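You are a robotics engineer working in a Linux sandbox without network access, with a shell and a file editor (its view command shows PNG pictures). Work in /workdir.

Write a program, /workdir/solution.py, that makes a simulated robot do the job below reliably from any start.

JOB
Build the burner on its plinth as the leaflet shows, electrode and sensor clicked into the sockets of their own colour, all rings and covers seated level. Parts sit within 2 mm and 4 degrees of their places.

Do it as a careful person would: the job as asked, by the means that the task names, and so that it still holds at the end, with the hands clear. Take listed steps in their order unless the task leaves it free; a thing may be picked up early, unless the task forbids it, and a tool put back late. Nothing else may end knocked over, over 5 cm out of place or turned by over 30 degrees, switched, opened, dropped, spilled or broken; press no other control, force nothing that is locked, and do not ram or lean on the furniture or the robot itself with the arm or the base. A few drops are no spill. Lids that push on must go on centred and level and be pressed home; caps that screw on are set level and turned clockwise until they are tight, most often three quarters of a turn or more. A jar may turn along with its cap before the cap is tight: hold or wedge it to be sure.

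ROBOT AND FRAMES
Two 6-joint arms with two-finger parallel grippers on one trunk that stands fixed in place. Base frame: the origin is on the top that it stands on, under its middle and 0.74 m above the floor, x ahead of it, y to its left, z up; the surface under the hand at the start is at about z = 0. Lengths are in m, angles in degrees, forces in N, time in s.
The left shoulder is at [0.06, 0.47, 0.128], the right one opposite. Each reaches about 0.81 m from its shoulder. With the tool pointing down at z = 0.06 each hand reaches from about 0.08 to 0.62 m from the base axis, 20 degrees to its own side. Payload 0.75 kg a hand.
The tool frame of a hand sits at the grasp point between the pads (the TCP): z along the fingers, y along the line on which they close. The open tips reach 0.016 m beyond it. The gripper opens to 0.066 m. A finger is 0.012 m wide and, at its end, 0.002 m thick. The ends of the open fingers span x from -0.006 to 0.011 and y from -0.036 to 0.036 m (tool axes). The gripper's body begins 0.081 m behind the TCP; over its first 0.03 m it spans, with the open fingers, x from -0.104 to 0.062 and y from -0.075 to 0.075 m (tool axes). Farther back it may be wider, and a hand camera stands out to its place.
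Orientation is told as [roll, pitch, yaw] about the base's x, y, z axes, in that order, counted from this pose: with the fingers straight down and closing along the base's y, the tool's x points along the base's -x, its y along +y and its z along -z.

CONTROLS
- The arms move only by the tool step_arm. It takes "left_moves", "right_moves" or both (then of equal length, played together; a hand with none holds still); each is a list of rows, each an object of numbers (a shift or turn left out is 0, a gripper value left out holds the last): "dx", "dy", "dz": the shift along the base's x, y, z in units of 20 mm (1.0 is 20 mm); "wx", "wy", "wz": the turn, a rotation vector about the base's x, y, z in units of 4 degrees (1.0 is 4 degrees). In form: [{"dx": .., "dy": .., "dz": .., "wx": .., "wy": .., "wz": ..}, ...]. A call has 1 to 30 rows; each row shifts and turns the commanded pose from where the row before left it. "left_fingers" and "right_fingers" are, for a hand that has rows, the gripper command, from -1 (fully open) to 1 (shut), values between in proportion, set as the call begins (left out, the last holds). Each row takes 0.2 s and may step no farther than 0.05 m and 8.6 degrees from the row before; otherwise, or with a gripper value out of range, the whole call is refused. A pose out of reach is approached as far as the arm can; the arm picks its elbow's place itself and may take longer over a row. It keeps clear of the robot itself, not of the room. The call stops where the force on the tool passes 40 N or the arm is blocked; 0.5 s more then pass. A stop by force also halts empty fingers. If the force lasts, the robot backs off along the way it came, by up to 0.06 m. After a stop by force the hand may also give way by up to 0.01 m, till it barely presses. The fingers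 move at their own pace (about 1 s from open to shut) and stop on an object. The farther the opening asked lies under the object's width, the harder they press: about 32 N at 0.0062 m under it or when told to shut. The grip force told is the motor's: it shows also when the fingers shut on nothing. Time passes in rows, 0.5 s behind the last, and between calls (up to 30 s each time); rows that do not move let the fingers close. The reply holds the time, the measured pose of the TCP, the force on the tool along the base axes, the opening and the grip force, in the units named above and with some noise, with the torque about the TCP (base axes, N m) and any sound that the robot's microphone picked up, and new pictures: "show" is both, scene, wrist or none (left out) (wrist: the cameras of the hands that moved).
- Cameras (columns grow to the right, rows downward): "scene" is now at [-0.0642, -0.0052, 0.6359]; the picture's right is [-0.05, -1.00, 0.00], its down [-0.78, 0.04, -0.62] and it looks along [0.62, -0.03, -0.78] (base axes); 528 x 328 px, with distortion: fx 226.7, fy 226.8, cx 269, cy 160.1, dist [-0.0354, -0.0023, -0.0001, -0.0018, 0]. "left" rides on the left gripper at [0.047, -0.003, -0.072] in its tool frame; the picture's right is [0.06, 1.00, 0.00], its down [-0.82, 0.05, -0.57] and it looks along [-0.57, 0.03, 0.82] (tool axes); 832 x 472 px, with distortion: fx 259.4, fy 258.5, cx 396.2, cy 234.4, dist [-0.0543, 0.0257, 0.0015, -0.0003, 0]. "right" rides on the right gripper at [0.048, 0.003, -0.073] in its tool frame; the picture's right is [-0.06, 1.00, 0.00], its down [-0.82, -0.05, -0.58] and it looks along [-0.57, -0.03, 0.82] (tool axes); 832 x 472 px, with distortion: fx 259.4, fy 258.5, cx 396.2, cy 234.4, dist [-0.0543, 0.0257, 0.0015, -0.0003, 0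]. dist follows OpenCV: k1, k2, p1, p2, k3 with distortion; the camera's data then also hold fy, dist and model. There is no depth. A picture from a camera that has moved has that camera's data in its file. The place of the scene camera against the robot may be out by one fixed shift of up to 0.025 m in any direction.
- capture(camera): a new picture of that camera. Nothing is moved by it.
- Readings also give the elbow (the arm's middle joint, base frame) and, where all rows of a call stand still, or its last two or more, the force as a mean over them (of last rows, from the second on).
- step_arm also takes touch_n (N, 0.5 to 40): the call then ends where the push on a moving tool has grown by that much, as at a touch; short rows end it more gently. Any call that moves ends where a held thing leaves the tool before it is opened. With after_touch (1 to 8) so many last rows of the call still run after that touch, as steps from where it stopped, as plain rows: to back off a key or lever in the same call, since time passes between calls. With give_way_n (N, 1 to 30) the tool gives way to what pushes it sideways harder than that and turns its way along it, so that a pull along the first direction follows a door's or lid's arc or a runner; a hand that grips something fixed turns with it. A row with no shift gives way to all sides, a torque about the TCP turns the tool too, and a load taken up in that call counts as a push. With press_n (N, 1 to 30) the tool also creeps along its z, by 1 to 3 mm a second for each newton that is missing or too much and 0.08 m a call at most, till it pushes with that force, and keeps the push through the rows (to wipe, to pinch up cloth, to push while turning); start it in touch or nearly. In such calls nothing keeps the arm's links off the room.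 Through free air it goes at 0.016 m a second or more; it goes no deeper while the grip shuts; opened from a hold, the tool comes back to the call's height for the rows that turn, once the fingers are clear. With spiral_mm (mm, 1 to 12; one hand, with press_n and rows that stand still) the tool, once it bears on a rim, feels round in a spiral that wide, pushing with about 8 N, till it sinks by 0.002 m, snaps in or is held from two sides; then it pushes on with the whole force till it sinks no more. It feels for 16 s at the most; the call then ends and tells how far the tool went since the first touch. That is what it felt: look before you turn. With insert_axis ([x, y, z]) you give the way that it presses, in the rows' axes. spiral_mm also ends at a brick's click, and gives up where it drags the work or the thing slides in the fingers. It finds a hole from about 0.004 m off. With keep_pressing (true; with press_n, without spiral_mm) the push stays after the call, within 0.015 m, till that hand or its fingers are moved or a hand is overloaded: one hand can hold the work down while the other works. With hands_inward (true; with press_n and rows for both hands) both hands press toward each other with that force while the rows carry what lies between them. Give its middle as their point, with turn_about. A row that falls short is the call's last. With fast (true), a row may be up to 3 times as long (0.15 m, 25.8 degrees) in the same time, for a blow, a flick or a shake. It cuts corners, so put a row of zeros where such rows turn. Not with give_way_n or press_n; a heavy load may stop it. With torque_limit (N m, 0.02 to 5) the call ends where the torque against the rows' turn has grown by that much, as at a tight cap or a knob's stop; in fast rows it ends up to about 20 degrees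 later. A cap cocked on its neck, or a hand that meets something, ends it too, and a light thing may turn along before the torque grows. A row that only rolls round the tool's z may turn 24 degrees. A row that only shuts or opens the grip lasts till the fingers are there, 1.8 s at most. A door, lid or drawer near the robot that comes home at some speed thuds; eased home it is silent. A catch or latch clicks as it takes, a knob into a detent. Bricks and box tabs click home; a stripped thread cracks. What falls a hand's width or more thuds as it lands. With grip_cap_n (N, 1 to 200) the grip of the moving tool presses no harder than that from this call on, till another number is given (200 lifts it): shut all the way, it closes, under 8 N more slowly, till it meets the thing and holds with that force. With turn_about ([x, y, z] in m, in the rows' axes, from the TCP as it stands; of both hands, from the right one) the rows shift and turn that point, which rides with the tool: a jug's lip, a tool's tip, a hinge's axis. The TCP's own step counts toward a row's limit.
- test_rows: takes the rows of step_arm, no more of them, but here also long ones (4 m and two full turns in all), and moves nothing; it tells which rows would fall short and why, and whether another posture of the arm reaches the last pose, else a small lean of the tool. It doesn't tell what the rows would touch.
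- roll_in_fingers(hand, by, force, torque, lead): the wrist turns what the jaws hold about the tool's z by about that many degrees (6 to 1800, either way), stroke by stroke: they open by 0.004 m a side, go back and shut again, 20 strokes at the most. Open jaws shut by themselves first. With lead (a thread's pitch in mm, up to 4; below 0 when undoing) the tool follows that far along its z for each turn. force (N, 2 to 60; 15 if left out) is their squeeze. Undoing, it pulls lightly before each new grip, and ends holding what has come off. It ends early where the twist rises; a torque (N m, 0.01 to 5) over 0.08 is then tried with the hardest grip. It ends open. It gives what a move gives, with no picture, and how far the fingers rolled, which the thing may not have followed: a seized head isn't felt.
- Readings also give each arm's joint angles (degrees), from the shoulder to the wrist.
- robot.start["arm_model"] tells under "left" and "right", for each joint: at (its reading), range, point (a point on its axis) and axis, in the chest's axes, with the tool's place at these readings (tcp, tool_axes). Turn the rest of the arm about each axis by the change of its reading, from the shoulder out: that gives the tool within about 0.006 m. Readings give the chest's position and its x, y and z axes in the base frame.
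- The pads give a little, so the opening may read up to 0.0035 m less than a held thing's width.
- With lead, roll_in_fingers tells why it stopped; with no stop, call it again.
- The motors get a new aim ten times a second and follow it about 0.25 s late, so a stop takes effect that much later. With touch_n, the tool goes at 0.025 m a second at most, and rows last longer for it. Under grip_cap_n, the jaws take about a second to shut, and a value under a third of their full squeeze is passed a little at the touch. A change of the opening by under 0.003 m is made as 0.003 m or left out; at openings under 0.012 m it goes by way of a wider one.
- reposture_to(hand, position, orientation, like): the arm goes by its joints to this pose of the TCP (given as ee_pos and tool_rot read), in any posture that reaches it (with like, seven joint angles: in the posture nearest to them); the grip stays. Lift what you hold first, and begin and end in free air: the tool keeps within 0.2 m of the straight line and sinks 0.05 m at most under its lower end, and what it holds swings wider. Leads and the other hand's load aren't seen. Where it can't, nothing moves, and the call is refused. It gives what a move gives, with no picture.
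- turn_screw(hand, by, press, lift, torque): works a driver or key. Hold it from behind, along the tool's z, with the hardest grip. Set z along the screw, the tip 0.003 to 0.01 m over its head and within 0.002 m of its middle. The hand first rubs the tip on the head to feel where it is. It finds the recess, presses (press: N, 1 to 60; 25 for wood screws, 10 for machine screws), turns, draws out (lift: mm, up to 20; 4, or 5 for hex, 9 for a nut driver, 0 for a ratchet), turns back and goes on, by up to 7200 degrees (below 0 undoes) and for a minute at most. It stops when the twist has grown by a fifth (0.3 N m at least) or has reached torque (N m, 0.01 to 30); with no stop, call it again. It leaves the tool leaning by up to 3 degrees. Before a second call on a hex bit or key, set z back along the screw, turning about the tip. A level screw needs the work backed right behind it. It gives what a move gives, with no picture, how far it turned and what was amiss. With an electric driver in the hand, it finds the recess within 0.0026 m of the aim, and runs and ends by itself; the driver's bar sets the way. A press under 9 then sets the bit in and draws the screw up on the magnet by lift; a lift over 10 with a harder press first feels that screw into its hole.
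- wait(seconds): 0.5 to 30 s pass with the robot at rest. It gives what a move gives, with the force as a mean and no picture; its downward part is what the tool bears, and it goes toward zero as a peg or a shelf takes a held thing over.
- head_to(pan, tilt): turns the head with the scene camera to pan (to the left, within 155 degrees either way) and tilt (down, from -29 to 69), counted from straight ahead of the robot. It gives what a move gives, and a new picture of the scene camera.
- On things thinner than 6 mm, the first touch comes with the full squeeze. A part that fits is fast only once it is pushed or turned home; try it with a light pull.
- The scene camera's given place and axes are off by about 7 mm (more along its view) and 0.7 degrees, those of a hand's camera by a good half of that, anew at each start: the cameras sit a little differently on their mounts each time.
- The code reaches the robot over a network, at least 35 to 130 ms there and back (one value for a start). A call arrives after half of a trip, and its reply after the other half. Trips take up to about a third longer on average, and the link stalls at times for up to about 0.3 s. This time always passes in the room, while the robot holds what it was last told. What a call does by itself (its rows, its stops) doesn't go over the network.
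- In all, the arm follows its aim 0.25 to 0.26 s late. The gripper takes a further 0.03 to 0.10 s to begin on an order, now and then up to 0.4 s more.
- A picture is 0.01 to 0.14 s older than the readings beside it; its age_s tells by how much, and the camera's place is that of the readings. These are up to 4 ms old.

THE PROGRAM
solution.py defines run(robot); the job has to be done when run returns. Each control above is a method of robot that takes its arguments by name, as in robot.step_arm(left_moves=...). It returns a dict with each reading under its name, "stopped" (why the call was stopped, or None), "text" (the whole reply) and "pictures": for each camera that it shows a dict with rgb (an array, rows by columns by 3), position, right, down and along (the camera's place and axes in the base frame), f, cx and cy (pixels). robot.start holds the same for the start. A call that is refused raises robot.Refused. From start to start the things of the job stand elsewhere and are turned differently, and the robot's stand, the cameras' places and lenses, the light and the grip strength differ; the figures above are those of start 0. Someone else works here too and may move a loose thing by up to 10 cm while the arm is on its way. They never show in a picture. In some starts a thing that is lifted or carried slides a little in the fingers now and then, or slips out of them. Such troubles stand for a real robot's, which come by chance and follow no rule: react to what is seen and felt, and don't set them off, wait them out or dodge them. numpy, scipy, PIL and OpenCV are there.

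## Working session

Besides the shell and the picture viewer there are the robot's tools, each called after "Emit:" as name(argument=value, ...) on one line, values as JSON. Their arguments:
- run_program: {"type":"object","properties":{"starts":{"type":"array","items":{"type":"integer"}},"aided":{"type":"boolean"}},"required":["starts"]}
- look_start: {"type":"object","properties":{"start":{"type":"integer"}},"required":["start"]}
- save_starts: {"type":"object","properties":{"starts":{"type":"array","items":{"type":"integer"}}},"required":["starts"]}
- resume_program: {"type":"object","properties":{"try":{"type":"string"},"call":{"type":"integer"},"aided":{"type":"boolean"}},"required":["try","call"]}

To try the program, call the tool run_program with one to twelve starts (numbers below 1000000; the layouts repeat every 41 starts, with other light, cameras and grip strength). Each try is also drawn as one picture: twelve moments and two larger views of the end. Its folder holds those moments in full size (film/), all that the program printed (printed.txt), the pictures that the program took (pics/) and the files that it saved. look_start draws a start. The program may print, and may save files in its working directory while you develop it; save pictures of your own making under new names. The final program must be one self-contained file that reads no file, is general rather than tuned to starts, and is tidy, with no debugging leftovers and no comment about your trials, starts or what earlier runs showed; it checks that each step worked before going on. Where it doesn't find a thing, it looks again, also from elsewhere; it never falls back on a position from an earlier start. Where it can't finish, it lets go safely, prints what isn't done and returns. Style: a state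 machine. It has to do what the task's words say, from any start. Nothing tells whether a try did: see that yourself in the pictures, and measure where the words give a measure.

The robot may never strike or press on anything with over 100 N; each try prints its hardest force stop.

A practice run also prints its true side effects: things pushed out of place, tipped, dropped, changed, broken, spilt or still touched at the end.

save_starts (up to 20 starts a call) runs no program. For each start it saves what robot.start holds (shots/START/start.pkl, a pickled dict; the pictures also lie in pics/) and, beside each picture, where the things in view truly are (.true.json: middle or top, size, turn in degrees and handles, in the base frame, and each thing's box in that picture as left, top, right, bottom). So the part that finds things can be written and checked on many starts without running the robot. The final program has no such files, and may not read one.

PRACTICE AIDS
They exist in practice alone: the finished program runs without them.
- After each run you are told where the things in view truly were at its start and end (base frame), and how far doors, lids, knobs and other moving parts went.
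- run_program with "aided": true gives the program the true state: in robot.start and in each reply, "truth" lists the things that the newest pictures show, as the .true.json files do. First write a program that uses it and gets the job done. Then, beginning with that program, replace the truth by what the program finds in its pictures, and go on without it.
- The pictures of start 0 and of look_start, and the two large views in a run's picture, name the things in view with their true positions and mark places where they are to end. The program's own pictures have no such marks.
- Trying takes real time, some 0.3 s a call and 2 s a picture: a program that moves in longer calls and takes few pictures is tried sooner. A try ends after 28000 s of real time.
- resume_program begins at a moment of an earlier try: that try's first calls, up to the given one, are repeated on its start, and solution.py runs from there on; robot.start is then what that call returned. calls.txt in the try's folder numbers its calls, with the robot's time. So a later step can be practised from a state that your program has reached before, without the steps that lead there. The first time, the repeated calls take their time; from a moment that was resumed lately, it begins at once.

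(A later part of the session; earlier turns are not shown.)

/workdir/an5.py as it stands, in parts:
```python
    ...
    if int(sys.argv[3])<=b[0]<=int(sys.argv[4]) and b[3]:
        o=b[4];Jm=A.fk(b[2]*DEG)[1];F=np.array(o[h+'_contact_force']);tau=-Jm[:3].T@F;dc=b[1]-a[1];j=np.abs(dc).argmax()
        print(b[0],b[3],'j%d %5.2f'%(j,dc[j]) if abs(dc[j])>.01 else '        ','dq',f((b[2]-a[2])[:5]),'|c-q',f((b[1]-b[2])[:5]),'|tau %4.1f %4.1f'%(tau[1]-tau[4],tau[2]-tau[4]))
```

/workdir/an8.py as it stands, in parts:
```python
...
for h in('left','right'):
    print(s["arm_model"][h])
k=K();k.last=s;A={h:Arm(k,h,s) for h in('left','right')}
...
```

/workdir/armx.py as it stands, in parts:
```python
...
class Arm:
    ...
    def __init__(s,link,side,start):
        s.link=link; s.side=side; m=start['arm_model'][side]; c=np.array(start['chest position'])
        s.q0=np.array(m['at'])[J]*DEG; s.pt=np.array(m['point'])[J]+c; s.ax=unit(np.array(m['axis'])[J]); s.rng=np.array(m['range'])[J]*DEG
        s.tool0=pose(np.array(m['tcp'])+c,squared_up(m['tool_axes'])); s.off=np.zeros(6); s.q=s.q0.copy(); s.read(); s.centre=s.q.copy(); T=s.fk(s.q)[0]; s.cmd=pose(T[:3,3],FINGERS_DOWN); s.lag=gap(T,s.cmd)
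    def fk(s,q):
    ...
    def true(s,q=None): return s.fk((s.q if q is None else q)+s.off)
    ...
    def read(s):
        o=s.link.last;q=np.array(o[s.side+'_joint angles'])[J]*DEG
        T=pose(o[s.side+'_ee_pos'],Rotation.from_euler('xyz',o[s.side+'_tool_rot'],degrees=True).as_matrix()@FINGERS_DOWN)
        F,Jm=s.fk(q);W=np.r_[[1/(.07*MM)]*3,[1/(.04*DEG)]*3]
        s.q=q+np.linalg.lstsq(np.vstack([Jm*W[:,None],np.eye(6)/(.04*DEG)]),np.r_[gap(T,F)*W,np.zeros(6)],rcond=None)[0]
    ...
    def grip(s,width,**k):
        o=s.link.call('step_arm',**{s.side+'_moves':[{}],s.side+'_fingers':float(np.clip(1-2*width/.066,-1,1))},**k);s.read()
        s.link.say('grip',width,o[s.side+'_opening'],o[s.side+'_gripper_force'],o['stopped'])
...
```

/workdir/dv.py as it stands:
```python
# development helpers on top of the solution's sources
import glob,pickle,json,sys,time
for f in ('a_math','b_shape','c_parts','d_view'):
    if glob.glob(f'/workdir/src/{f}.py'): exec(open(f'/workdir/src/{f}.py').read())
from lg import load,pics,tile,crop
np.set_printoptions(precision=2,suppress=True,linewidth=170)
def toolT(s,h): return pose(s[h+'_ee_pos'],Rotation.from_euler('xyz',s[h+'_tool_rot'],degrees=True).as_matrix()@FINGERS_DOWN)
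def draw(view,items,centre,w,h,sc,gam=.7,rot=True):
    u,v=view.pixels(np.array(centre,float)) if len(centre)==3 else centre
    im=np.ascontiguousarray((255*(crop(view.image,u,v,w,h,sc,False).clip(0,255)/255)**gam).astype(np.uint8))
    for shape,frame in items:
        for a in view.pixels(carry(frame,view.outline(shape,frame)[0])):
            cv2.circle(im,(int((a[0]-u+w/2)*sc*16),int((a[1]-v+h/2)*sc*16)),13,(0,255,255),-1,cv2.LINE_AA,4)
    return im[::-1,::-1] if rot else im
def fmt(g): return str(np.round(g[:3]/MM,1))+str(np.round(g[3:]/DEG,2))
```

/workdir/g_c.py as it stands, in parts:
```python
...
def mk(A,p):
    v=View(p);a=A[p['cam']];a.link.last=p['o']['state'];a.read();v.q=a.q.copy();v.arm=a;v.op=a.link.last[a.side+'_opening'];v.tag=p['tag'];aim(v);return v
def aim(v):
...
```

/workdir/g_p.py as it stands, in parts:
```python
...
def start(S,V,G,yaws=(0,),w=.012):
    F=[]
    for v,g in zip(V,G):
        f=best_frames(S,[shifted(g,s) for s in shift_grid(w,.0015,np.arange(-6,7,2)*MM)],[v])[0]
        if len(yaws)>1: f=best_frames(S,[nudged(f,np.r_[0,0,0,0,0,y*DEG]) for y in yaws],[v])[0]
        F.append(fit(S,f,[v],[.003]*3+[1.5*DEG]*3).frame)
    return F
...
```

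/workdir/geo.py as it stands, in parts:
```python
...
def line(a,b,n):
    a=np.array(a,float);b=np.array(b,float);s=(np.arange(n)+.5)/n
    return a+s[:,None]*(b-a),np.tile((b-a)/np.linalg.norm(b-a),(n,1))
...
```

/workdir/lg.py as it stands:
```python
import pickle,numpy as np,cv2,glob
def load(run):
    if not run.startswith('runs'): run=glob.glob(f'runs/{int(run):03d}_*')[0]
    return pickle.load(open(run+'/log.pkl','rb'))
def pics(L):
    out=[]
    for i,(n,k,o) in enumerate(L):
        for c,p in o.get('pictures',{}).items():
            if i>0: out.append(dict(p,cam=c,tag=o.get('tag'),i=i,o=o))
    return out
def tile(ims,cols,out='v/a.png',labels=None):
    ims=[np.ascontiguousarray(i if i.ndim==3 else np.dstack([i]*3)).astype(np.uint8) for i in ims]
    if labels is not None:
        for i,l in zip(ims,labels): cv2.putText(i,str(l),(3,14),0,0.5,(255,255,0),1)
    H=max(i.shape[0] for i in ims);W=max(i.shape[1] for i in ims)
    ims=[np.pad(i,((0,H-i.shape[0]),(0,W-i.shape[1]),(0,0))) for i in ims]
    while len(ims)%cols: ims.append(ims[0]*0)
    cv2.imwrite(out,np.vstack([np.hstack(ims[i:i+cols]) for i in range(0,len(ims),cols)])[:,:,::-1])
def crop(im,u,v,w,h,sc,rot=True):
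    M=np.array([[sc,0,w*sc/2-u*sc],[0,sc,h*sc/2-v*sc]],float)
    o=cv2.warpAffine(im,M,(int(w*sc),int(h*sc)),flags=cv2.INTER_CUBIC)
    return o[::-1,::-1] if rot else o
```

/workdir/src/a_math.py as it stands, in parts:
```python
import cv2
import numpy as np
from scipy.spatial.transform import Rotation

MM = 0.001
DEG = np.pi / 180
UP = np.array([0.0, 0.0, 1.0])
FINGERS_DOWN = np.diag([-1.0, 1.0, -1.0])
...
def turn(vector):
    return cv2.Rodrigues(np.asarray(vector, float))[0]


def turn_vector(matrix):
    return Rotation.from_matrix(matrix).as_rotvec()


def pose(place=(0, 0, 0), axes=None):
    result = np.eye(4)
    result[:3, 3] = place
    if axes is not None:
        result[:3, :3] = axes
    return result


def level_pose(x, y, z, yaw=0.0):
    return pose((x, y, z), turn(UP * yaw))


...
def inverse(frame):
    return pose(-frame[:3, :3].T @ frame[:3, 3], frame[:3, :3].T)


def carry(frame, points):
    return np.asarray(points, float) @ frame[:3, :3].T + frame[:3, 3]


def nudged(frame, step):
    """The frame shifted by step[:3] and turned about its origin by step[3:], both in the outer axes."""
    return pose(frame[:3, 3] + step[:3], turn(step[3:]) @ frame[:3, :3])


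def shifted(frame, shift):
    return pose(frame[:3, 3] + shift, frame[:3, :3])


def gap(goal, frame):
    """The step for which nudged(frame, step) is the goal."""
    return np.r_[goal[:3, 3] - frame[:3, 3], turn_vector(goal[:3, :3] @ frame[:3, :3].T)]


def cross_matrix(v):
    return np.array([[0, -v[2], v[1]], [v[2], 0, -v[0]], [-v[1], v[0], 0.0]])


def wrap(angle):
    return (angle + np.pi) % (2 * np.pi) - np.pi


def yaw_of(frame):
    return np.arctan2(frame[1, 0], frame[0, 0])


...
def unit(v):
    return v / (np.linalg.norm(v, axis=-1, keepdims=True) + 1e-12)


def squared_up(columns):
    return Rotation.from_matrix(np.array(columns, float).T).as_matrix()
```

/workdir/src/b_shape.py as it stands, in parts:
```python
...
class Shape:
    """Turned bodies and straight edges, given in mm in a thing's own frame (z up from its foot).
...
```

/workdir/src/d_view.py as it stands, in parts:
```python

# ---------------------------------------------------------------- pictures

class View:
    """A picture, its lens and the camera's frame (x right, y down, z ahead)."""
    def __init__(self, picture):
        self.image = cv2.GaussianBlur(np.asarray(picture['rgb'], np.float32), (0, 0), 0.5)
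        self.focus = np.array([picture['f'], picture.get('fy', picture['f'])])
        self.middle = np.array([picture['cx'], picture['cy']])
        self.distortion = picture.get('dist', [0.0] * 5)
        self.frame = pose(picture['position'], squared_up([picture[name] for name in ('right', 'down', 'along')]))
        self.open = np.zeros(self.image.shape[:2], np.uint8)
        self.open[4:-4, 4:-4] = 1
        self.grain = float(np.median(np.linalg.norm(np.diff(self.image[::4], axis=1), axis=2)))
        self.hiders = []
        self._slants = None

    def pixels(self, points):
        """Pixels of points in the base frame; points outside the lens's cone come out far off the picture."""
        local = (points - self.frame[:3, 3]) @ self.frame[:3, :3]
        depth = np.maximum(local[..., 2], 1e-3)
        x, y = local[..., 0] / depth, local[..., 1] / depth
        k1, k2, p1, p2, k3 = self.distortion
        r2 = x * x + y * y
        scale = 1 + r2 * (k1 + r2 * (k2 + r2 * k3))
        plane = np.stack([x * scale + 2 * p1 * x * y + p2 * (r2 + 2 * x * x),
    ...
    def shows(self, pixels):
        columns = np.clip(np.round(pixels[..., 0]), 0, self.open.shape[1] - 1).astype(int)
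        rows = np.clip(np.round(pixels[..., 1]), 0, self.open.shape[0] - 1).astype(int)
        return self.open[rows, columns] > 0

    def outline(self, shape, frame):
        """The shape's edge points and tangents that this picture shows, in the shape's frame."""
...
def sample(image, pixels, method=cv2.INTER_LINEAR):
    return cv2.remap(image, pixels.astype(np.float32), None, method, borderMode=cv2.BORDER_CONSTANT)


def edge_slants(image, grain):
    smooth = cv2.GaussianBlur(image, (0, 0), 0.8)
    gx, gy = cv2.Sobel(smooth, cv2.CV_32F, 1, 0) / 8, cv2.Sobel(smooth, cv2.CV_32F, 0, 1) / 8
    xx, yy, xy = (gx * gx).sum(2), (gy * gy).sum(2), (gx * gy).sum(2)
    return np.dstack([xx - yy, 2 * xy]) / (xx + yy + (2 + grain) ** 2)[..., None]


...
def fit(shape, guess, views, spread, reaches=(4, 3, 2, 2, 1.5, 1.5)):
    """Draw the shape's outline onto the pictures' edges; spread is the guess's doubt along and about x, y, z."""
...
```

```bash
cd /workdir && cat > an9.py <<'E'
from dv import *
for i in range(0,41):
    T={}
    for f in glob.glob(f'shots/{i}/pics/*.true.json'):
        for t in json.load(open(f))['things']: T[t['name']]=t
    print(i,[ (T[n]['centre'][:2],T[n]['yaw']) if n in T else None for n in('burner leaflet','burner ring board','burner parts board')],[(n,T[n]['centre']) for n in T if not any(w in n for w in('burner','brass','black','tube','electrode','sensor'))],[T[n]['centre'] for n in('spark electrode','flame sensor') if n in T])
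E
python3 an9.py | cut -c1-220
```

```text
0 [([0.605, -0.02], -90.0), ([0.34, 0.26], -90.0), ([0.34, -0.3], -90.0)] [('teal t-shirt', [0.246, -0.648, 0.022])] [[0.435, -0.385, 0.036], [0.375, -0.385, 0.036]]
1 [([0.612, -0.033], -91.0), ([0.325, 0.263], -90.0), ([0.34, -0.3], -90.0)] [] [[0.435, -0.385, 0.036], [0.375, -0.385, 0.036]]
2 [([0.619, 0.005], -89.0), ([0.34, 0.26], -90.0), ([0.34, -0.3], -90.0)] [] [[0.435, -0.385, 0.036], [0.375, -0.385, 0.036]]
3 [([0.618, -0.029], -91.0), ([0.34, 0.26], -90.0), ([0.322, -0.295], -89.0)] [] [[0.419, -0.378, 0.036], [0.359, -0.379, 0.036]]
4 [None, ([0.34, 0.21], -90.0), ([0.34, -0.35], -90.0)] [('teal t-shirt', [0.246, -0.698, 0.022])] [[0.435, -0.435, 0.036], [0.375, -0.435, 0.036]]
5 [([0.605, -0.02], -90.0), ([0.33, 0.28], -89.0), ([0.34, -0.3], -90.0)] [] [[0.435, -0.385, 0.036], [0.375, -0.385, 0.036]]
6 [None, ([0.34, 0.21], -90.0), ([0.338, -0.344], -90.0)] [] [[0.373, -0.428, 0.036]]
7 [([0.615, -0.067], -91.0), ([0.321, 0.265], -92.0), ([0.34, -0.3], -90.0)] [] [[0.435, -0.385, 0.036], [0.375, -0.385, 0.036]]
8 [([0.611, -0.014], -90.0), ([0.34, 0.26], -90.0), ([0.34, -0.3], -90.0)] [('teal t-shirt', [0.246, -0.648, 0.022])] [[0.435, -0.385, 0.036], [0.375, -0.385, 0.036]]
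9 [([0.622, -0.015], -90.0), ([0.329, 0.271], -94.0), ([0.34, -0.3], -90.0)] [('teal t-shirt', [0.246, -0.648, 0.022])] [[0.435, -0.385, 0.036], [0.375, -0.385, 0.036]]
10 [([0.618, -0.034], -90.0), ([0.34, 0.26], -90.0), ([0.34, -0.3], -90.0)] [] [[0.435, -0.385, 0.036], [0.375, -0.385, 0.036]]
11 [([0.61, -0.026], -89.0), ([0.34, 0.26], -90.0), ([0.34, -0.3], -90.0)] [] [[0.435, -0.385, 0.036], [0.375, -0.385, 0.036]]
12 [([0.614, -0.012], -91.0), ([0.331, 0.282], -94.0), ([0.34, -0.3], -90.0)] [] [[0.435, -0.385, 0.036], [0.375, -0.385, 0.036]]
13 [([0.622, -0.097], -90.0), ([0.318, 0.219], -95.0), ([0.34, -0.35], -90.0)] [('teal t-shirt', [0.246, -0.698, 0.022])] [[0.435, -0.435, 0.036], [0.375, -0.435, 0.036]]
14 [([0.616, -0.138], -89.0), ([0.31, 0.166], -94.0), ([0.34, -0.4], -90.0)] [] [[0.435, -0.485, 0.036], [0.375, -0.485, 0.036]]
15 [([0.615, -0.01], -89.0), ([0.34, 0.26], -90.0), ([0.34, -0.3], -90.0)] [('teal t-shirt', [0.245, -0.648, 0.022])] [[0.435, -0.385, 0.036], [0.375, -0.385, 0.036]]
16 [([0.613, -0.144], -89.0), ([0.33, 0.259], -91.0), ([0.323, -0.303], -93.0)] [('teal t-shirt', [0.246, -0.648, 0.022])] [[0.414, -0.392, 0.036], [0.354, -0.389, 0.036]]
17 [([0.61, -0.017], -89.0), ([0.34, 0.26], -90.0), ([0.34, -0.3], -90.0)] [('teal t-shirt', [0.246, -0.648, 0.022])] [[0.435, -0.385, 0.036], [0.375, -0.385, 0.036]]
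18 [([0.605, -0.02], -90.0), ([0.34, 0.26], -90.0), ([0.34, -0.3], -90.0)] [] [[0.435, -0.385, 0.036], [0.375, -0.385, 0.036]]
19 [([0.62, 0.0], -90.0), ([0.34, 0.26], -90.0), ([0.34, -0.3], -90.0)] [] [[0.435, -0.385, 0.036], [0.375, -0.385, 0.036]]
20 [([0.605, -0.02], -90.0), ([0.34, 0.26], -90.0), ([0.34, -0.3], -90.0)] [] [[0.435, -0.385, 0.036], [0.375, -0.385, 0.036]]
21 [([0.616, -0.013], -90.0), ([0.34, 0.26], -90.0), ([0.34, -0.3], -90.0)] [] [[0.435, -0.385, 0.036], [0.375, -0.385, 0.036]]
22 [None, ([0.332, 0.257], -91.0), ([0.34, -0.3], -90.0)] [] [[0.435, -0.385, 0.036], [0.375, -0.385, 0.036]]
23 [([0.616, -0.154], -92.0), ([0.301, 0.186], -92.0), ([0.34, -0.4], -90.0)] [] [[0.435, -0.485, 0.036], [0.375, -0.485, 0.036]]
24 [([0.609, -0.019], -89.0), ([0.334, 0.21], -89.0), ([0.34, -0.35], -90.0)] [('teal t-shirt', [0.246, -0.698, 0.022])] [[0.435, -0.435, 0.036], [0.375, -0.435, 0.036]]
25 [([0.611, 0.002], -91.0), ([0.312, 0.272], -89.0), ([0.34, -0.3], -90.0)] [] [[0.435, -0.385, 0.036], [0.375, -0.385, 0.036]]
26 [([0.613, -0.058], -88.0), ([0.34, 0.26], -90.0), ([0.34, -0.3], -90.0)] [('teal t-shirt', [0.245, -0.648, 0.022])] [[0.435, -0.385, 0.036], [0.375, -0.385, 0.036]]
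27 [([0.611, -0.026], -89.0), ([0.34, 0.26], -90.0), ([0.34, -0.3], -90.0)] [('teal t-shirt', [0.246, -0.648, 0.022])] [[0.435, -0.385, 0.036], [0.375, -0.385, 0.036]]
28 [([0.605, -0.07], -90.0), ([0.327, 0.209], -87.0), ([0.34, -0.35], -90.0)] [('teal t-shirt', [0.246, -0.698, 0.022])] [[0.435, -0.435, 0.036], [0.375, -0.435, 0.036]]
29 [([0.618, -0.015], -90.0), ([0.33, 0.264], -86.0), ([0.34, -0.3], -90.0)] [] [[0.435, -0.385, 0.036], [0.375, -0.385, 0.036]]
30 [None, ([0.333, 0.257], -90.0), ([0.333, -0.318], -91.0)] [('teal t-shirt', [0.245, -0.648, 0.022])] [[0.426, -0.405, 0.036], [0.366, -0.404, 0.036]]
31 [([0.608, 0.101], -90.0), ([0.34, 0.26], -90.0), ([0.335, -0.294], -91.0)] [] [[0.428, -0.381, 0.036], [0.368, -0.38, 0.036]]
32 [([0.609, -0.039], -90.0), ([0.34, 0.26], -90.0), ([0.34, -0.3], -90.0)] [] [[0.435, -0.385, 0.036], [0.375, -0.385, 0.036]]
33 [([0.61, -0.032], -90.0), ([0.34, 0.26], -90.0), ([0.34, -0.3], -90.0)] [('teal t-shirt', [0.246, -0.648, 0.022])] [[0.435, -0.385, 0.036], [0.375, -0.385, 0.036]]
34 [([0.613, -0.035], -89.0), ([0.34, 0.26], -90.0), ([0.34, -0.3], -90.0)] [] [[0.435, -0.385, 0.036], [0.375, -0.385, 0.036]]
35 [([0.615, 0.055], -88.0), ([0.34, 0.26], -90.0), ([0.34, -0.3], -90.0)] [('teal t-shirt', [0.245, -0.648, 0.022])] [[0.435, -0.385, 0.036], [0.375, -0.385, 0.036]]
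36 [([0.612, -0.039], -90.0), ([0.34, 0.26], -90.0), ([0.326, -0.285], -90.0)] [('teal t-shirt', [0.246, -0.648, 0.022])] [[0.42, -0.37, 0.036], [0.36, -0.37, 0.036]]
37 [([0.617, -0.044], -90.0), ([0.34, 0.26], -90.0), ([0.34, -0.3], -90.0)] [('teal t-shirt', [0.246, -0.648, 0.022])] [[0.435, -0.385, 0.036], [0.375, -0.385, 0.036]]
38 [([0.617, -0.019], -91.0), ([0.34, 0.26], -90.0), ([0.34, -0.3], -90.0)] [('teal t-shirt', [0.246, -0.648, 0.022])] [[0.435, -0.385, 0.036], [0.375, -0.385, 0.036]]
39 [([0.605, -0.02], -90.0), ([0.325, 0.279], -85.0), ([0.34, -0.3], -90.0)] [('teal t-shirt', [0.245, -0.648, 0.022])] [[0.435, -0.385, 0.036], [0.375, -0.385, 0.036]]
40 [([0.605, -0.02], -90.0), ([0.34, 0.26], -90.0), ([0.34, -0.3], -90.0)] [] [[0.435, -0.385, 0.036], [0.375, -0.385, 0.036]]
```

```bash
cd /workdir && cp src/c_parts.py c_parts_old.py && cat > src/c_parts.py <<'E'


# ---------------------------------------------------------------- the burner and the fingers

SOCKETS = ((-32.75, 0), (0, 32.75))
CORNERS = ((1, 1), (-1, 1), (-1, -1), (1, -1))

PLINTH = Shape(
    [((0, 0), [(58.85, 28), (58.85, 45), (51.8, 45), (50.4, 43.35), (50.4, 32)]),
     ((0, 0), [(18.2, 32), (18.2, 44.75), (12.45, 44.75), (11.4, 43.9), (11.4, 32)])]
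    + [(socket, [(7.5, 32), (7.5, 42.4), (2.7, 42.4), (0, 42.3)]) for socket in SOCKETS],
    [((half * a, half * b, z), (half * -b, half * a, z)) for half, z in ((100, 27.2), (97, 29.5)) for a, b in CORNERS])

PIN = Shape([((0, 0), [(0, 0), (2.2, 0), (2.2, 10), (5.1, 10), (5.1, 32.7), (3, 37.9), (1.3, 37.9), (1.3, 45), (0, 45)])])
TUBE = Shape([((0, 0), [(9.4, 0), (10.85, 0), (10.85, 10.5), (13.5, 10.5), (13.5, 31.6), (12.1, 34), (9.4, 34), (9.4, 0)])])
BRASS_RING = Shape([((0, 0), [(48.2, 1.3), (49.5, 0), (60, 0), (60, 12.6), (59, 14), (49.5, 14), (48.2, 12.7), (48.2, 1.3)])])
BLACK_RING = Shape([((0, 0), [(42.75, 0), (46.4, 0), (46.4, 6), (62.5, 6), (62.5, 10), (60.15, 12.6), (42.75, 13), (42.75, 0)])])
CROWN = Shape([((0, 0), [(14.3, 0), (22, 0), (22, 17.5), (21.4, 19), (15.4, 19), (14.3, 17.5), (14.3, 0)])])
COVER = Shape([((0, 0), [(0, 0), (13.1, 0), (13.1, 6.15), (24.5, 6.15), (24.5, 11.5), (23.35, 14.3), (0, 15)])])

HEAD_RIM = ((0, 0), [(43.3, 0), (50, 0), (50, 6), (60, 6), (60, 16), (47, 16), (47, 20.9), (45.9, 22), (43.3, 22), (43.3, 0)])
HEAD_HUB = ((0, 0), [(14.2, 7), (20.6, 7), (20.6, 16.2), (15.25, 16.2), (14.2, 14.5), (14.2, 7)])
HEAD_EYELETS = [(socket, [(5.6, 8.9), (11.6, 8.9), (11.6, 14.9), (7.1, 14.9), (5.6, 13.25), (5.6, 8.9)]) for socket in SOCKETS]
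HEAD_SPOKES = [[turn(UP * angle * DEG) @ (radius, side, 14.5) for radius in (22, 41)]
               for angle in (15, 135, 255, 315) for side in (-2.7, 2.7)]
HEAD = Shape([HEAD_RIM, HEAD_HUB] + HEAD_EYELETS, HEAD_SPOKES)
HEAD_ROUND = Shape([HEAD_RIM, HEAD_HUB])
HEAD_KEYS = Shape(HEAD_EYELETS, HEAD_SPOKES)

FINGER = np.array([(16.1, 17.0, -19.4), (9.0, 1.7, 16.0), (9.0, -0.2, 16.0), (-0.8, -0.2, 16.0), (-22.6, 5.8, -44.4)])
WIDEST = 0.066


def finger_corners(opening):
    """For both fingers the corners (mm, tool frame) of the contour that the hand's camera sees."""
    return [(FINGER + (0, opening / MM / 2, 0)) * (1, side, 1) for side in (1, -1)]


def finger_shape(opening):
    return Shape(lines=[(corners[i], corners[i + 1]) for corners in finger_corners(opening) for i in (0, 2, 3)])
E
cat > src/e_arm.py <<'E'


# ---------------------------------------------------------------- the arms

class Arm:
    """One arm with its gripper and camera. Poses are true ones, as far as offsets, flange and mount are known."""

    JOINTS = [0, 1, 3, 4, 5, 6]
    PLAY = np.array([0.2, 1.2, 0.35, 0.2, 0.15, 0.2]) * DEG
    SCATTER = np.array([0.06, 0.15, 0.13, 0.1, 0.1, 0.1]) * DEG
    STIFFNESS = np.array([140.0, 130.0, 150.0, 70.0, 70.0, 70.0])
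    LOWEST = np.array([-160, -95, 18, -120, 25, -165]) * DEG
    HIGHEST = np.array([160, 66, 165, 120, 122, 165]) * DEG

    def __init__(self, robot, side):
        self.robot, self.side = robot, side
        self.sign = 1 if side == 'left' else -1
        model, chest = robot.start['arm_model'][side], np.array(robot.start['chest position'])
        self.model_joints = np.array(model['at'])[self.JOINTS] * DEG
        self.model_tool = pose(np.array(model['tcp']) + chest, squared_up(model['tool_axes']))
        self.pivots = np.array(model['point'])[self.JOINTS] + chest
        self.axes = unit(np.array(model['axis'])[self.JOINTS])
        self.offsets, self.flange = np.zeros(6), np.eye(4)
        self.read(robot.start)
        self.nominal_mount = inverse(self.reading) @ View(robot.start['pictures'][side]).frame
        self.mount = self.nominal_mount
        self.aim = self.joints
        self.command = pose(self.reading[:3, 3], FINGERS_DOWN)
        self.sag = gap(self.reading, self.command)

    def kinematics(self, joints):
        """The tool's frame as the motors tell it, and its Jacobian, for one or many sets of joint angles."""
        frame = np.broadcast_to(np.eye(4), joints.shape[:-1] + (4, 4))
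        axes, pivots = [], []
        for axis, pivot, angle in zip(self.axes, self.pivots, np.moveaxis(joints - self.model_joints, -1, 0)):
            axes.append(frame[..., :3, :3] @ axis)
            pivots.append(frame[..., :3, :3] @ pivot + frame[..., :3, 3])
            twist = pose(np.cross(pivot, axis), cross_matrix(axis)) - np.diag([0, 0, 0, 1])
            angle = angle[..., None, None]
            frame = frame @ (np.eye(4) + np.sin(angle) * twist + (1 - np.cos(angle)) * (twist @ twist))
        frame = frame @ self.model_tool
        axes, levers = np.stack(axes, -2), frame[..., None, :3, 3] - np.stack(pivots, -2)
        return frame, np.swapaxes(np.concatenate([np.cross(axes, levers), axes], -1), -1, -2)

    def tool(self, joints=None):
        return self.kinematics((self.joints if joints is None else joints) + self.offsets)[0] @ self.flange

    def heading(self, places):
        return np.arctan2(places[..., 1] - self.pivots[0, 1], places[..., 0] - self.pivots[0, 0])

    def solve(self, goals, seeds=None):
        """Joint angles for one or many tool poses, and by how much they keep inside the limits (below 0: no way)."""
        goals = np.asarray(goals) @ inverse(self.flange)
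        joints = seeds
        if seeds is None:
            heading = self.heading(goals[..., :3, 3])
            joints = np.zeros(heading.shape + (6,)) + np.array([0, 15, 75, 0, 80, 0]) * DEG
            joints[..., 0] = heading * self.axes[0, 2]
            roll = wrap(heading - np.arctan2(-goals[..., 0, 1], goals[..., 1, 1]))
            joints[..., 5] = roll * self.axes[0, 2]
        for _ in range(20):
            frames, jacobians = self.kinematics(joints + self.offsets)
            errors = gap(goals, frames)
            reached = np.abs(errors).max(-1) < 1e-5
            if reached.all():
                break
            transposed = np.swapaxes(jacobians, -1, -2)
            steps = np.linalg.solve(transposed @ jacobians + 1e-6 * np.eye(6), transposed @ errors[..., None])[..., 0]
            joints = joints + steps / np.maximum(1, np.abs(steps).max(-1, keepdims=True) / 0.3)
        joints = wrap(joints)
        return joints, np.where(reached, np.minimum(joints - self.LOWEST, self.HIGHEST - joints).min(-1), -1.0)

    def read(self, reply):
        """Take in a reply; the joint angles are refined by the tool's pose, which is told more finely."""
        turned = Rotation.from_euler('xyz', reply[self.side + '_tool_rot'], degrees=True).as_matrix()
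        self.reading = pose(reply[self.side + '_ee_pos'], turned @ FINGERS_DOWN)
        self.opening = reply[self.side + '_opening']
        self.force = np.array(reply[self.side + '_contact_force'])
        joints = np.array(reply[self.side + '_joint angles'])[self.JOINTS] * DEG
        frame, jacobian = self.kinematics(joints)
        weights = np.array([10.0] * 3 + [1.0] * 3)
        self.joints = joints + np.linalg.lstsq(np.vstack([jacobian * weights[:, None], np.eye(6)]),
                                               np.r_[gap(self.reading, frame) * weights, np.zeros(6)], rcond=None)[0]

    def rows_to(self, aims):
        """The rows that take the joints' aim through the given ones, and the command that they end on."""
        rows, command = [], self.command
        for frame in self.kinematics(np.array(aims))[0]:
            step = gap(nudged(frame, -self.sag), command)
            command = nudged(command, step)
            count = int(max(np.linalg.norm(step[:3]) / 0.049, np.linalg.norm(step[3:]) / (8.4 * DEG))) + 1
            row = np.r_[step[:3] / 0.02, step[3:] / (4 * DEG)] / count
            rows += [dict(zip(('dx', 'dy', 'dz', 'wx', 'wy', 'wz'), row.tolist()))] * count
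        return rows, command

    def send(self, aims, in_touch=False, **options):
        """Play the aims. In free air, what the joints then lag behind by more than their play is put down to sag."""
        rows, self.command = self.rows_to(aims)
        self.aim = np.array(aims[-1])
        for first in range(0, len(rows), 30):
            last = first + 30 >= len(rows)
            reply = self.robot.step_arm(**{self.side + '_moves': rows[first:first + 30]}, **(options if last else {}))
            self.read(reply)
            if reply['stopped'] or 'out of reach' in reply['text']:
                trace('!!', reply['stopped'], [line for line in reply['text'].split('\n') if not line.startswith(('left', 'right', 'chest', 'head', 'clock'))])
                self.command = self.reading
                self.aim = self.joints
                break
        if not in_touch:
            self.aim = self.joints + np.clip(self.aim - self.joints, -self.PLAY, self.PLAY)
            self.sag = gap(self.kinematics(self.aim)[0], self.command)
        return reply

    def led(self, path):
        """Aims that run ahead of a path of joint angles by the joints' play."""
        steps = np.diff(np.vstack([self.joints, path]), axis=0)
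        return path + self.PLAY * np.clip(steps / (0.1 * DEG), -1, 1)

    def line_to(self, goal, start, stride):
        """Joint angles along the straight line from the start's joint angles to a tool pose."""
        origin = self.tool(start)
        way = gap(goal, origin)
        count = int(max(np.linalg.norm(way[:3]) / stride, np.linalg.norm(way[3:]) / (5 * DEG))) + 1
        frames = [nudged(origin, way * (i + 1) / count) for i in range(count)]
        return self.solve(frames, np.tile(start, (count, 1)))[0]

    def arc_to(self, goal, start):
        """Joint angles that swing from the start's to a tool pose, while its height changes evenly."""
        end, origin = self.solve(goal)[0], self.tool(start)
        distance = np.linalg.norm(goal[:3, 3] - origin[:3, 3])
        count = int(max(distance / 0.03, np.abs(end - start).max() / (7 * DEG))) + 3
        shares = (1 - np.cos(np.pi * np.arange(1, count + 1) / count)) / 2
        path = start + np.outer(shares, end - start)
        frames = self.tool(path)
        frames[:, 2, 3] = origin[2, 3] + shares * (goal[2, 3] - origin[2, 3])
        return self.solve(frames, path)[0]

    def glide(self, goal, stride=0.012, **options):
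        return self.send(self.led(self.line_to(goal, self.joints, stride)), **options)

    def swing(self, goal, **options):
        reply = self.send(self.led(self.arc_to(goal, self.joints)), **options)
        trace('swing', self.side, fmt(gap(goal, self.tool())), 'q', np.round(self.joints / DEG))
        return reply

    def allows(self, *goals):
        """Whether the robot finds the way through these poses in reach and clear of itself."""
        path = self.arc_to(goals[0], self.joints)
        for goal in goals[1:]:
            path = np.vstack([path, self.line_to(goal, path[-1], 0.03)])
        rows = self.rows_to(path)[0]
        return 'fall short' not in self.robot.test_rows(**{self.side + '_moves': rows[:30]})['text']

    def settle(self, goal, carried=np.eye(4), across=0.5 * MM, height=1.2 * MM, angle=0.7 * DEG, tries=8):
        """Bring a frame that rides with the tool to the goal, moving as few of the sticky joints as will do."""
        weights = 1 / np.array([across, across, height, angle, angle, angle])
        extra = np.zeros(6)
        trace_history = []
        for attempt in range(tries + 1):
            tool = self.tool()
            error = gap(goal, tool @ carried) * weights
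            trace_history.append(round(float(max(np.hypot(*error[:2]), abs(error[2]), np.linalg.norm(error[3:]))), 1))
            there = max(np.hypot(*error[:2]), abs(error[2]), np.linalg.norm(error[3:])) <= 1
            if there or attempt == tries:
                trace('settle', trace_history, fmt(error / weights))
                return there
            jacobian = self.kinematics(self.joints + self.offsets)[1]
            jacobian[:3] -= cross_matrix(tool[:3, :3] @ carried[:3, 3]) @ jacobian[3:]
            step = self.sparing_step(jacobian * weights[:, None], error)
            before, way = self.joints, np.sign(step)
            extra = np.where(extra * way > 0, extra, 0)
            self.send([before + step + way * self.PLAY + extra])
            stuck = (self.joints - before) * way < 0.3 * np.abs(step)
            extra = np.where(stuck, extra + 0.15 * way * self.PLAY, 0)

    def sparing_step(self, jacobian, error):
        """The joint step that leaves the least error, counting the scatter of each joint that is moved."""
        scatter = 0.5 * (jacobian ** 2).sum(0) * self.SCATTER ** 2
        choices = []
        for used in np.array(list(itertools.product((True, False), repeat=6))[:-1]):
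            step, columns = np.zeros(6), jacobian[:, used]
            step[used] = np.linalg.solve(columns.T @ columns + np.eye(used.sum()) * 0.3 / DEG ** 2, columns.T @ error)
            choices.append((((error - jacobian @ step) ** 2).sum() + scatter[used].sum(), step))
        return min(choices, key=lambda choice: choice[0])[1]

    def grip(self, width, in_touch=False):
        self.send([self.aim], in_touch, **{self.side + '_fingers': float(np.clip(1 - 2 * width / WIDEST, -1, 1))})
        trace('grip', width, self.opening)

    def look(self, in_touch=False):
        reply = self.send([self.aim], in_touch, show='wrist')
        view = View(reply['pictures'][self.side])
        view.arm, view.joints, view.opening = self, self.joints, self.opening
        self.place(view)
        trace_view(view)
        return view

    def place(self, view):
        """Give a picture of this hand its true camera frame, and mask the fingers in it."""
        view.frame = self.mount
        fingers = []
        for corners, outward in zip(finger_corners(view.opening), (1, -1)):
            pixels = view.pixels(corners * MM)
            edge = view.middle[0] + 1500 * outward
            fingers.append([(edge, pixels[0, 1] - 25), pixels[0] + (60 * outward, -5), *pixels,
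                            4 * pixels[4] - 3 * pixels[3], (edge, 2000)])
        view.mask(fingers)
        view.frame = self.tool(view.joints) @ self.mount
E
python3 - <<'E'
import re
p='/workdir/src/a_math.py';s=open(p).read()
s=s.replace('import cv2\nimport numpy as np\nfrom scipy.spatial.transform import Rotation','import itertools\n\nimport cv2\nimport numpy as np\nfrom scipy.optimize import least_squares\nfrom scipy.spatial.transform import Rotation')
s=s.replace('''    """The step for which nudged(frame, step) is the goal."""
    return np.r_[goal[:3, 3] - frame[:3, 3], turn_vector(goal[:3, :3] @ frame[:3, :3].T)]''','''    """The step for which nudged(frame, step) is the goal; also for stacks of frames."""
    turned = turn_vector(goal[..., :3, :3] @ np.swapaxes(frame[..., :3, :3], -1, -2))
    return np.concatenate([goal[..., :3, 3] - frame[..., :3, 3], turned], -1)''')
open(p,'w').write(s)
p='/workdir/src/d_view.py';s=open(p).read()
s=s.replace('''        self.open = np.zeros(self.image.shape[:2], np.uint8)
        self.open[4:-4, 4:-4] = 1
''','').replace('''        self.hiders = []
        self._slants = None
''','''        self.hiders = []
        self.mask([])

    def mask(self, polygons):
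        """Leave these polygons and the picture's border out of all searching."""
        self.open = np.pad(np.ones(np.array(self.image.shape[:2]) - 8, np.uint8), 4)
        for polygon in polygons:
            cv2.fillPoly(self.open, [np.int32(polygon)], 0)
            cv2.polylines(self.open, [np.int32(polygon)], True, 0, 9)
        self._slants = None
''')
s+='''

# ---------------------------------------------------------------- the table seen from above

class Chart:
    """A grid over the part of the table that the arms work on; rows run along x, columns along y."""

    def __init__(self, step):
        self.step, self.corner = step, np.array([0.04, -0.72])
        self.places = self.corner + step * np.moveaxis(np.mgrid[:int(0.62 / step), :int(1.38 / step)], 0, -1)

    def cells(self, points):
        cells = np.round((points[..., :2] - self.corner) / self.step).astype(int)
        return tuple(np.moveaxis(np.clip(cells, 0, np.array(self.places.shape[:2]) - 1), -1, 0))

    def laid(self, view, height):
        """The picture as laid onto the level plane at that height, and where it shows that plane."""
        pixels = view.pixels(np.dstack([self.places, np.full(self.places.shape[:2], height)]))
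        return sample(view.image, pixels), view.shows(pixels)

    def spots(self, shape, frames, views, keep):
        """The likeliest poses of a shape that stands like one of the frames, but anywhere on the table."""
        layers, found = {}, []
        for frame in frames:
            points, tangents = shape.outline(carry(inverse(frame), UP * 0.4))
            points, tangents = carry(frame, points), tangents @ frame[:3, :3].T
            levels = np.round(points[:, 2] / (4 * MM)).astype(int)
            size = int(np.abs(points[:, :2]).max() / self.step) + 1
            cells = np.round(points[:, :2] / self.step).astype(int) + size
            doubled = 2 * np.arctan2(tangents[:, 1], tangents[:, 0])
            votes = np.zeros(self.places.shape[:2] + (3,), np.float32)
            for level in set(levels):
                if level not in layers:
                    layers[level] = self.edges(views, level * 4 * MM)
                kernel = np.zeros((2 * size + 1, 2 * size + 1, 3), np.float32)
                np.add.at(kernel, tuple(cells[levels == level].T),
                          np.c_[np.cos(doubled), -np.sin(doubled), np.ones(len(doubled))][levels == level])
                for k in range(3):
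                    votes[..., k] += cv2.filter2D(layers[level][k], -1, kernel[..., k], borderType=cv2.BORDER_CONSTANT)
            scores = (votes[..., 0] + votes[..., 1]) / (votes[..., 2] + 0.4 * len(points))
            peaks = np.argwhere(scores == cv2.dilate(scores, np.ones((15, 15))))
            for cell in map(tuple, peaks[np.argsort(-scores[tuple(peaks.T)])[:keep]]):
                found.append((scores[cell], shifted(frame, (*self.places[cell], 0))))
        trace_spots(found)
        return [frame for _, frame in sorted(found, key=lambda item: -item[0])[:keep]]

    def edges(self, views, height):
        """The sums over the pictures of both parts of their edges' slants at that height, and of their cover."""
        total = np.zeros((3,) + self.places.shape[:2], np.float32)
        for view in views:
            image, shown = self.laid(view, height)
            shown = cv2.erode(np.uint8(shown), np.ones((3, 3)))
            total += np.moveaxis(np.dstack([edge_slants(image, view.grain), shown]), -1, 0) * shown
        return total
'''
open(p,'w').write(s)
E
cat > dv.py <<'E'
# development helpers on top of the solution's sources
import glob,pickle,json,sys,time,os
def trace(*a): pass
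def trace_view(v): pass
def trace_spots(f):
    global SPOTS;SPOTS=f
for f in sorted(glob.glob('/workdir/src/*.py')): exec(compile(open(f).read(),f,'exec'))
from lg import load,pics,tile,crop
np.set_printoptions(precision=2,suppress=True,linewidth=170)
def toolT(s,h): return pose(s[h+'_ee_pos'],Rotation.from_euler('xyz',s[h+'_tool_rot'],degrees=True).as_matrix()@FINGERS_DOWN)
def draw(view,items,centre,w,h,sc,gam=.7,rot=True):
    u,v=view.pixels(np.array(centre,float)) if len(centre)==3 else centre
    im=np.ascontiguousarray((255*(crop(view.image,u,v,w,h,sc,False).clip(0,255)/255)**gam).astype(np.uint8))
    for shape,frame in items:
        for a in view.pixels(carry(frame,view.outline(shape,frame)[0])):
            cv2.circle(im,(int((a[0]-u+w/2)*sc*16),int((a[1]-v+h/2)*sc*16)),13,(0,255,255),-1,cv2.LINE_AA,4)
    return im[::-1,::-1] if rot else im
def fmt(g): return str(np.round(g[:3]/MM,1))+str(np.round(g[3:]/DEG,2))
def truth0(i):
    T={}
    for f in glob.glob(f'/workdir/shots/{i}/pics/*.true.json'):
        for t in json.load(open(f))['things']: T[t['name']]=t
    return T
E
cat > t1.py <<'E'
from dv import *
ch=Chart(.003)
for i in range(0,41):
    s=pickle.load(open(f'shots/{i}/start.pkl','rb'));v=View(s['pictures']['scene']);t=time.time()
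    F=ch.spots(PLINTH,[level_pose(0,0,0,y*DEG) for y in range(0,90,4)],[v],3)
    S=[fit(PLINTH,f,[v],[.01,.01,.02,1*DEG,1*DEG,3*DEG]) for f in F];b=max(S,key=lambda s:s.match);T=truth0(i)['burner plinth']
    print(i,np.round((b.frame[:2,3]-T['centre'][:2])/MM),round(b.frame[2,3]/MM),round((yaw_of(b.frame)/DEG-T['yaw']+45)%90-45,1),[round(float(s.match),2) for s in S],np.round(sorted([x[0] for x in sys.modules['dv'].SPOTS])[::-1][:30:6],2),round(time.time()-t,1))
E
python3 t1.py
```

```text
0 [13. 11.] -14 0.4 [0.49, 0.47, 0.49] [0.49 0.33 0.3  0.28 0.28] 1.6
1 [12.  9.] -5 0.3 [0.47, 0.47, 0.47] [0.47 0.3  0.28 0.28 0.27] 1.6
2 [  8. -10.] -3 2.2 [0.5, 0.52, 0.47] [0.42 0.32 0.3  0.28 0.26] 1.6
3 [22. -1.] -16 0.8 [0.46, 0.46, 0.44] [0.46 0.3  0.27 0.26 0.26] 1.5
4 [19. -9.] -4 0.1 [0.47, 0.47, 0.47] [0.48 0.32 0.3  0.28 0.28] 1.5
5 [-1. 16.] -8 1.5 [0.54, 0.56, 0.52] [0.51 0.36 0.28 0.27 0.26] 1.5
6 [13. -1.] -14 1.1 [0.47, 0.44, 0.49] [0.46 0.3  0.26 0.25 0.25] 1.5
7 [27.  7.] -4 0.4 [0.5, 0.46, 0.5] [0.46 0.29 0.28 0.27 0.27] 1.5
8 [12. -2.] -4 0.2 [0.46, 0.49, 0.54] [0.47 0.32 0.3  0.29 0.27] 1.6
9 [30. -0.] -23 -0.4 [0.46, 0.46, 0.46] [0.48 0.33 0.3  0.29 0.27] 1.7
10 [ 8. 14.] 2 -0.5 [0.53, 0.53, 0.58] [0.48 0.33 0.28 0.26 0.26] 1.6
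11 [21. 11.] -17 0.0 [0.45, 0.45, 0.45] [0.5  0.34 0.27 0.26 0.25] 1.6
12 [23.  1.] -1 2.5 [0.48, 0.54, 0.44] [0.46 0.32 0.29 0.28 0.28] 1.7
13 [19. -9.] -11 -0.0 [0.47, 0.47, 0.5] [0.43 0.32 0.29 0.28 0.27] 1.6
14 [ 32. -14.] -17 -0.9 [0.51, 0.5, 0.45] [0.5  0.36 0.3  0.29 0.28] 1.6
15 [17.  5.] -12 0.1 [0.52, 0.52, 0.53] [0.47 0.31 0.28 0.27 0.25] 1.6
16 [20. -5.] -24 0.9 [0.45, 0.42, 0.49] [0.45 0.29 0.27 0.26 0.26] 1.6
17 [26.  7.] -22 -0.3 [0.48, 0.48, 0.48] [0.46 0.32 0.29 0.29 0.28] 1.6
18 [17.  9.] -10 0.1 [0.43, 0.43, 0.4] [0.42 0.28 0.26 0.24 0.23] 1.6
19 [17.  9.] -2 1.4 [0.54, 0.56, 0.49] [0.49 0.33 0.29 0.27 0.26] 1.6
20 [ 12. -15.] 11 0.8 [0.53, 0.51, 0.53] [0.47 0.32 0.3  0.29 0.28] 1.7
21 [38. -8.] -24 1.4 [0.37, 0.41, 0.39] [0.39 0.31 0.27 0.25 0.24] 1.7
22 [3. 9.] -11 1.6 [0.5, 0.5, 0.49] [0.5  0.38 0.31 0.3  0.28] 1.7
23 [27. -5.] -13 0.8 [0.47, 0.44, 0.48] [0.47 0.32 0.3  0.29 0.28] 1.5
24 [18. -1.] -25 0.0 [0.51, 0.49, 0.52] [0.5  0.33 0.29 0.28 0.27] 1.6
25 [16. -6.] -3 1.0 [0.53, 0.54, 0.53] [0.49 0.34 0.31 0.3  0.28] 1.6
26 [28. 23.] -9 0.3 [0.49, 0.49, 0.49] [0.47 0.33 0.29 0.27 0.27] 1.6
27 [38.  7.] -9 0.4 [0.46, 0.46, 0.46] [0.41 0.31 0.3  0.28 0.27] 1.7
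28 [ 29. -13.] -18 0.0 [0.5, 0.5, 0.47] [0.46 0.34 0.31 0.28 0.27] 1.6
29 [20. -8.] 3 1.8 [0.57, 0.53, 0.53] [0.5  0.33 0.28 0.27 0.26] 1.6
30 [34.  4.] -2 1.0 [0.5, 0.45, 0.51] [0.5  0.33 0.3  0.3  0.28] 1.6
31 [38.  0.] -22 1.4 [0.47, 0.43, 0.41] [0.43 0.32 0.3  0.27 0.27] 1.6
32 [29.  3.] -10 1.4 [0.51, 0.48, 0.54] [0.51 0.36 0.28 0.28 0.27] 1.6
33 [13. -3.] -9 2.4 [0.45, 0.45, 0.45] [0.5  0.36 0.29 0.28 0.28] 1.5
34 [11.  0.] -3 1.1 [0.47, 0.5, 0.44] [0.46 0.29 0.28 0.27 0.26] 1.5
35 [24. -2.] -23 0.8 [0.51, 0.51, 0.47] [0.51 0.36 0.32 0.3  0.29] 1.5
36 [29. -6.] -17 0.7 [0.49, 0.49, 0.45] [0.47 0.31 0.3  0.29 0.28] 1.6
37 [12. 26.] 5 1.6 [0.51, 0.51, 0.5] [0.47 0.29 0.28 0.27 0.26] 1.6
38 [ 3. 17.] -5 1.2 [0.49, 0.45, 0.53] [0.5  0.33 0.29 0.27 0.26] 1.6
39 [13.  9.] -17 1.8 [0.48, 0.45, 0.49] [0.45 0.3  0.28 0.28 0.27] 1.6
40 [12. -1.] -25 0.3 [0.5, 0.46, 0.46] [0.5  0.37 0.32 0.29 0.27] 1.6
```

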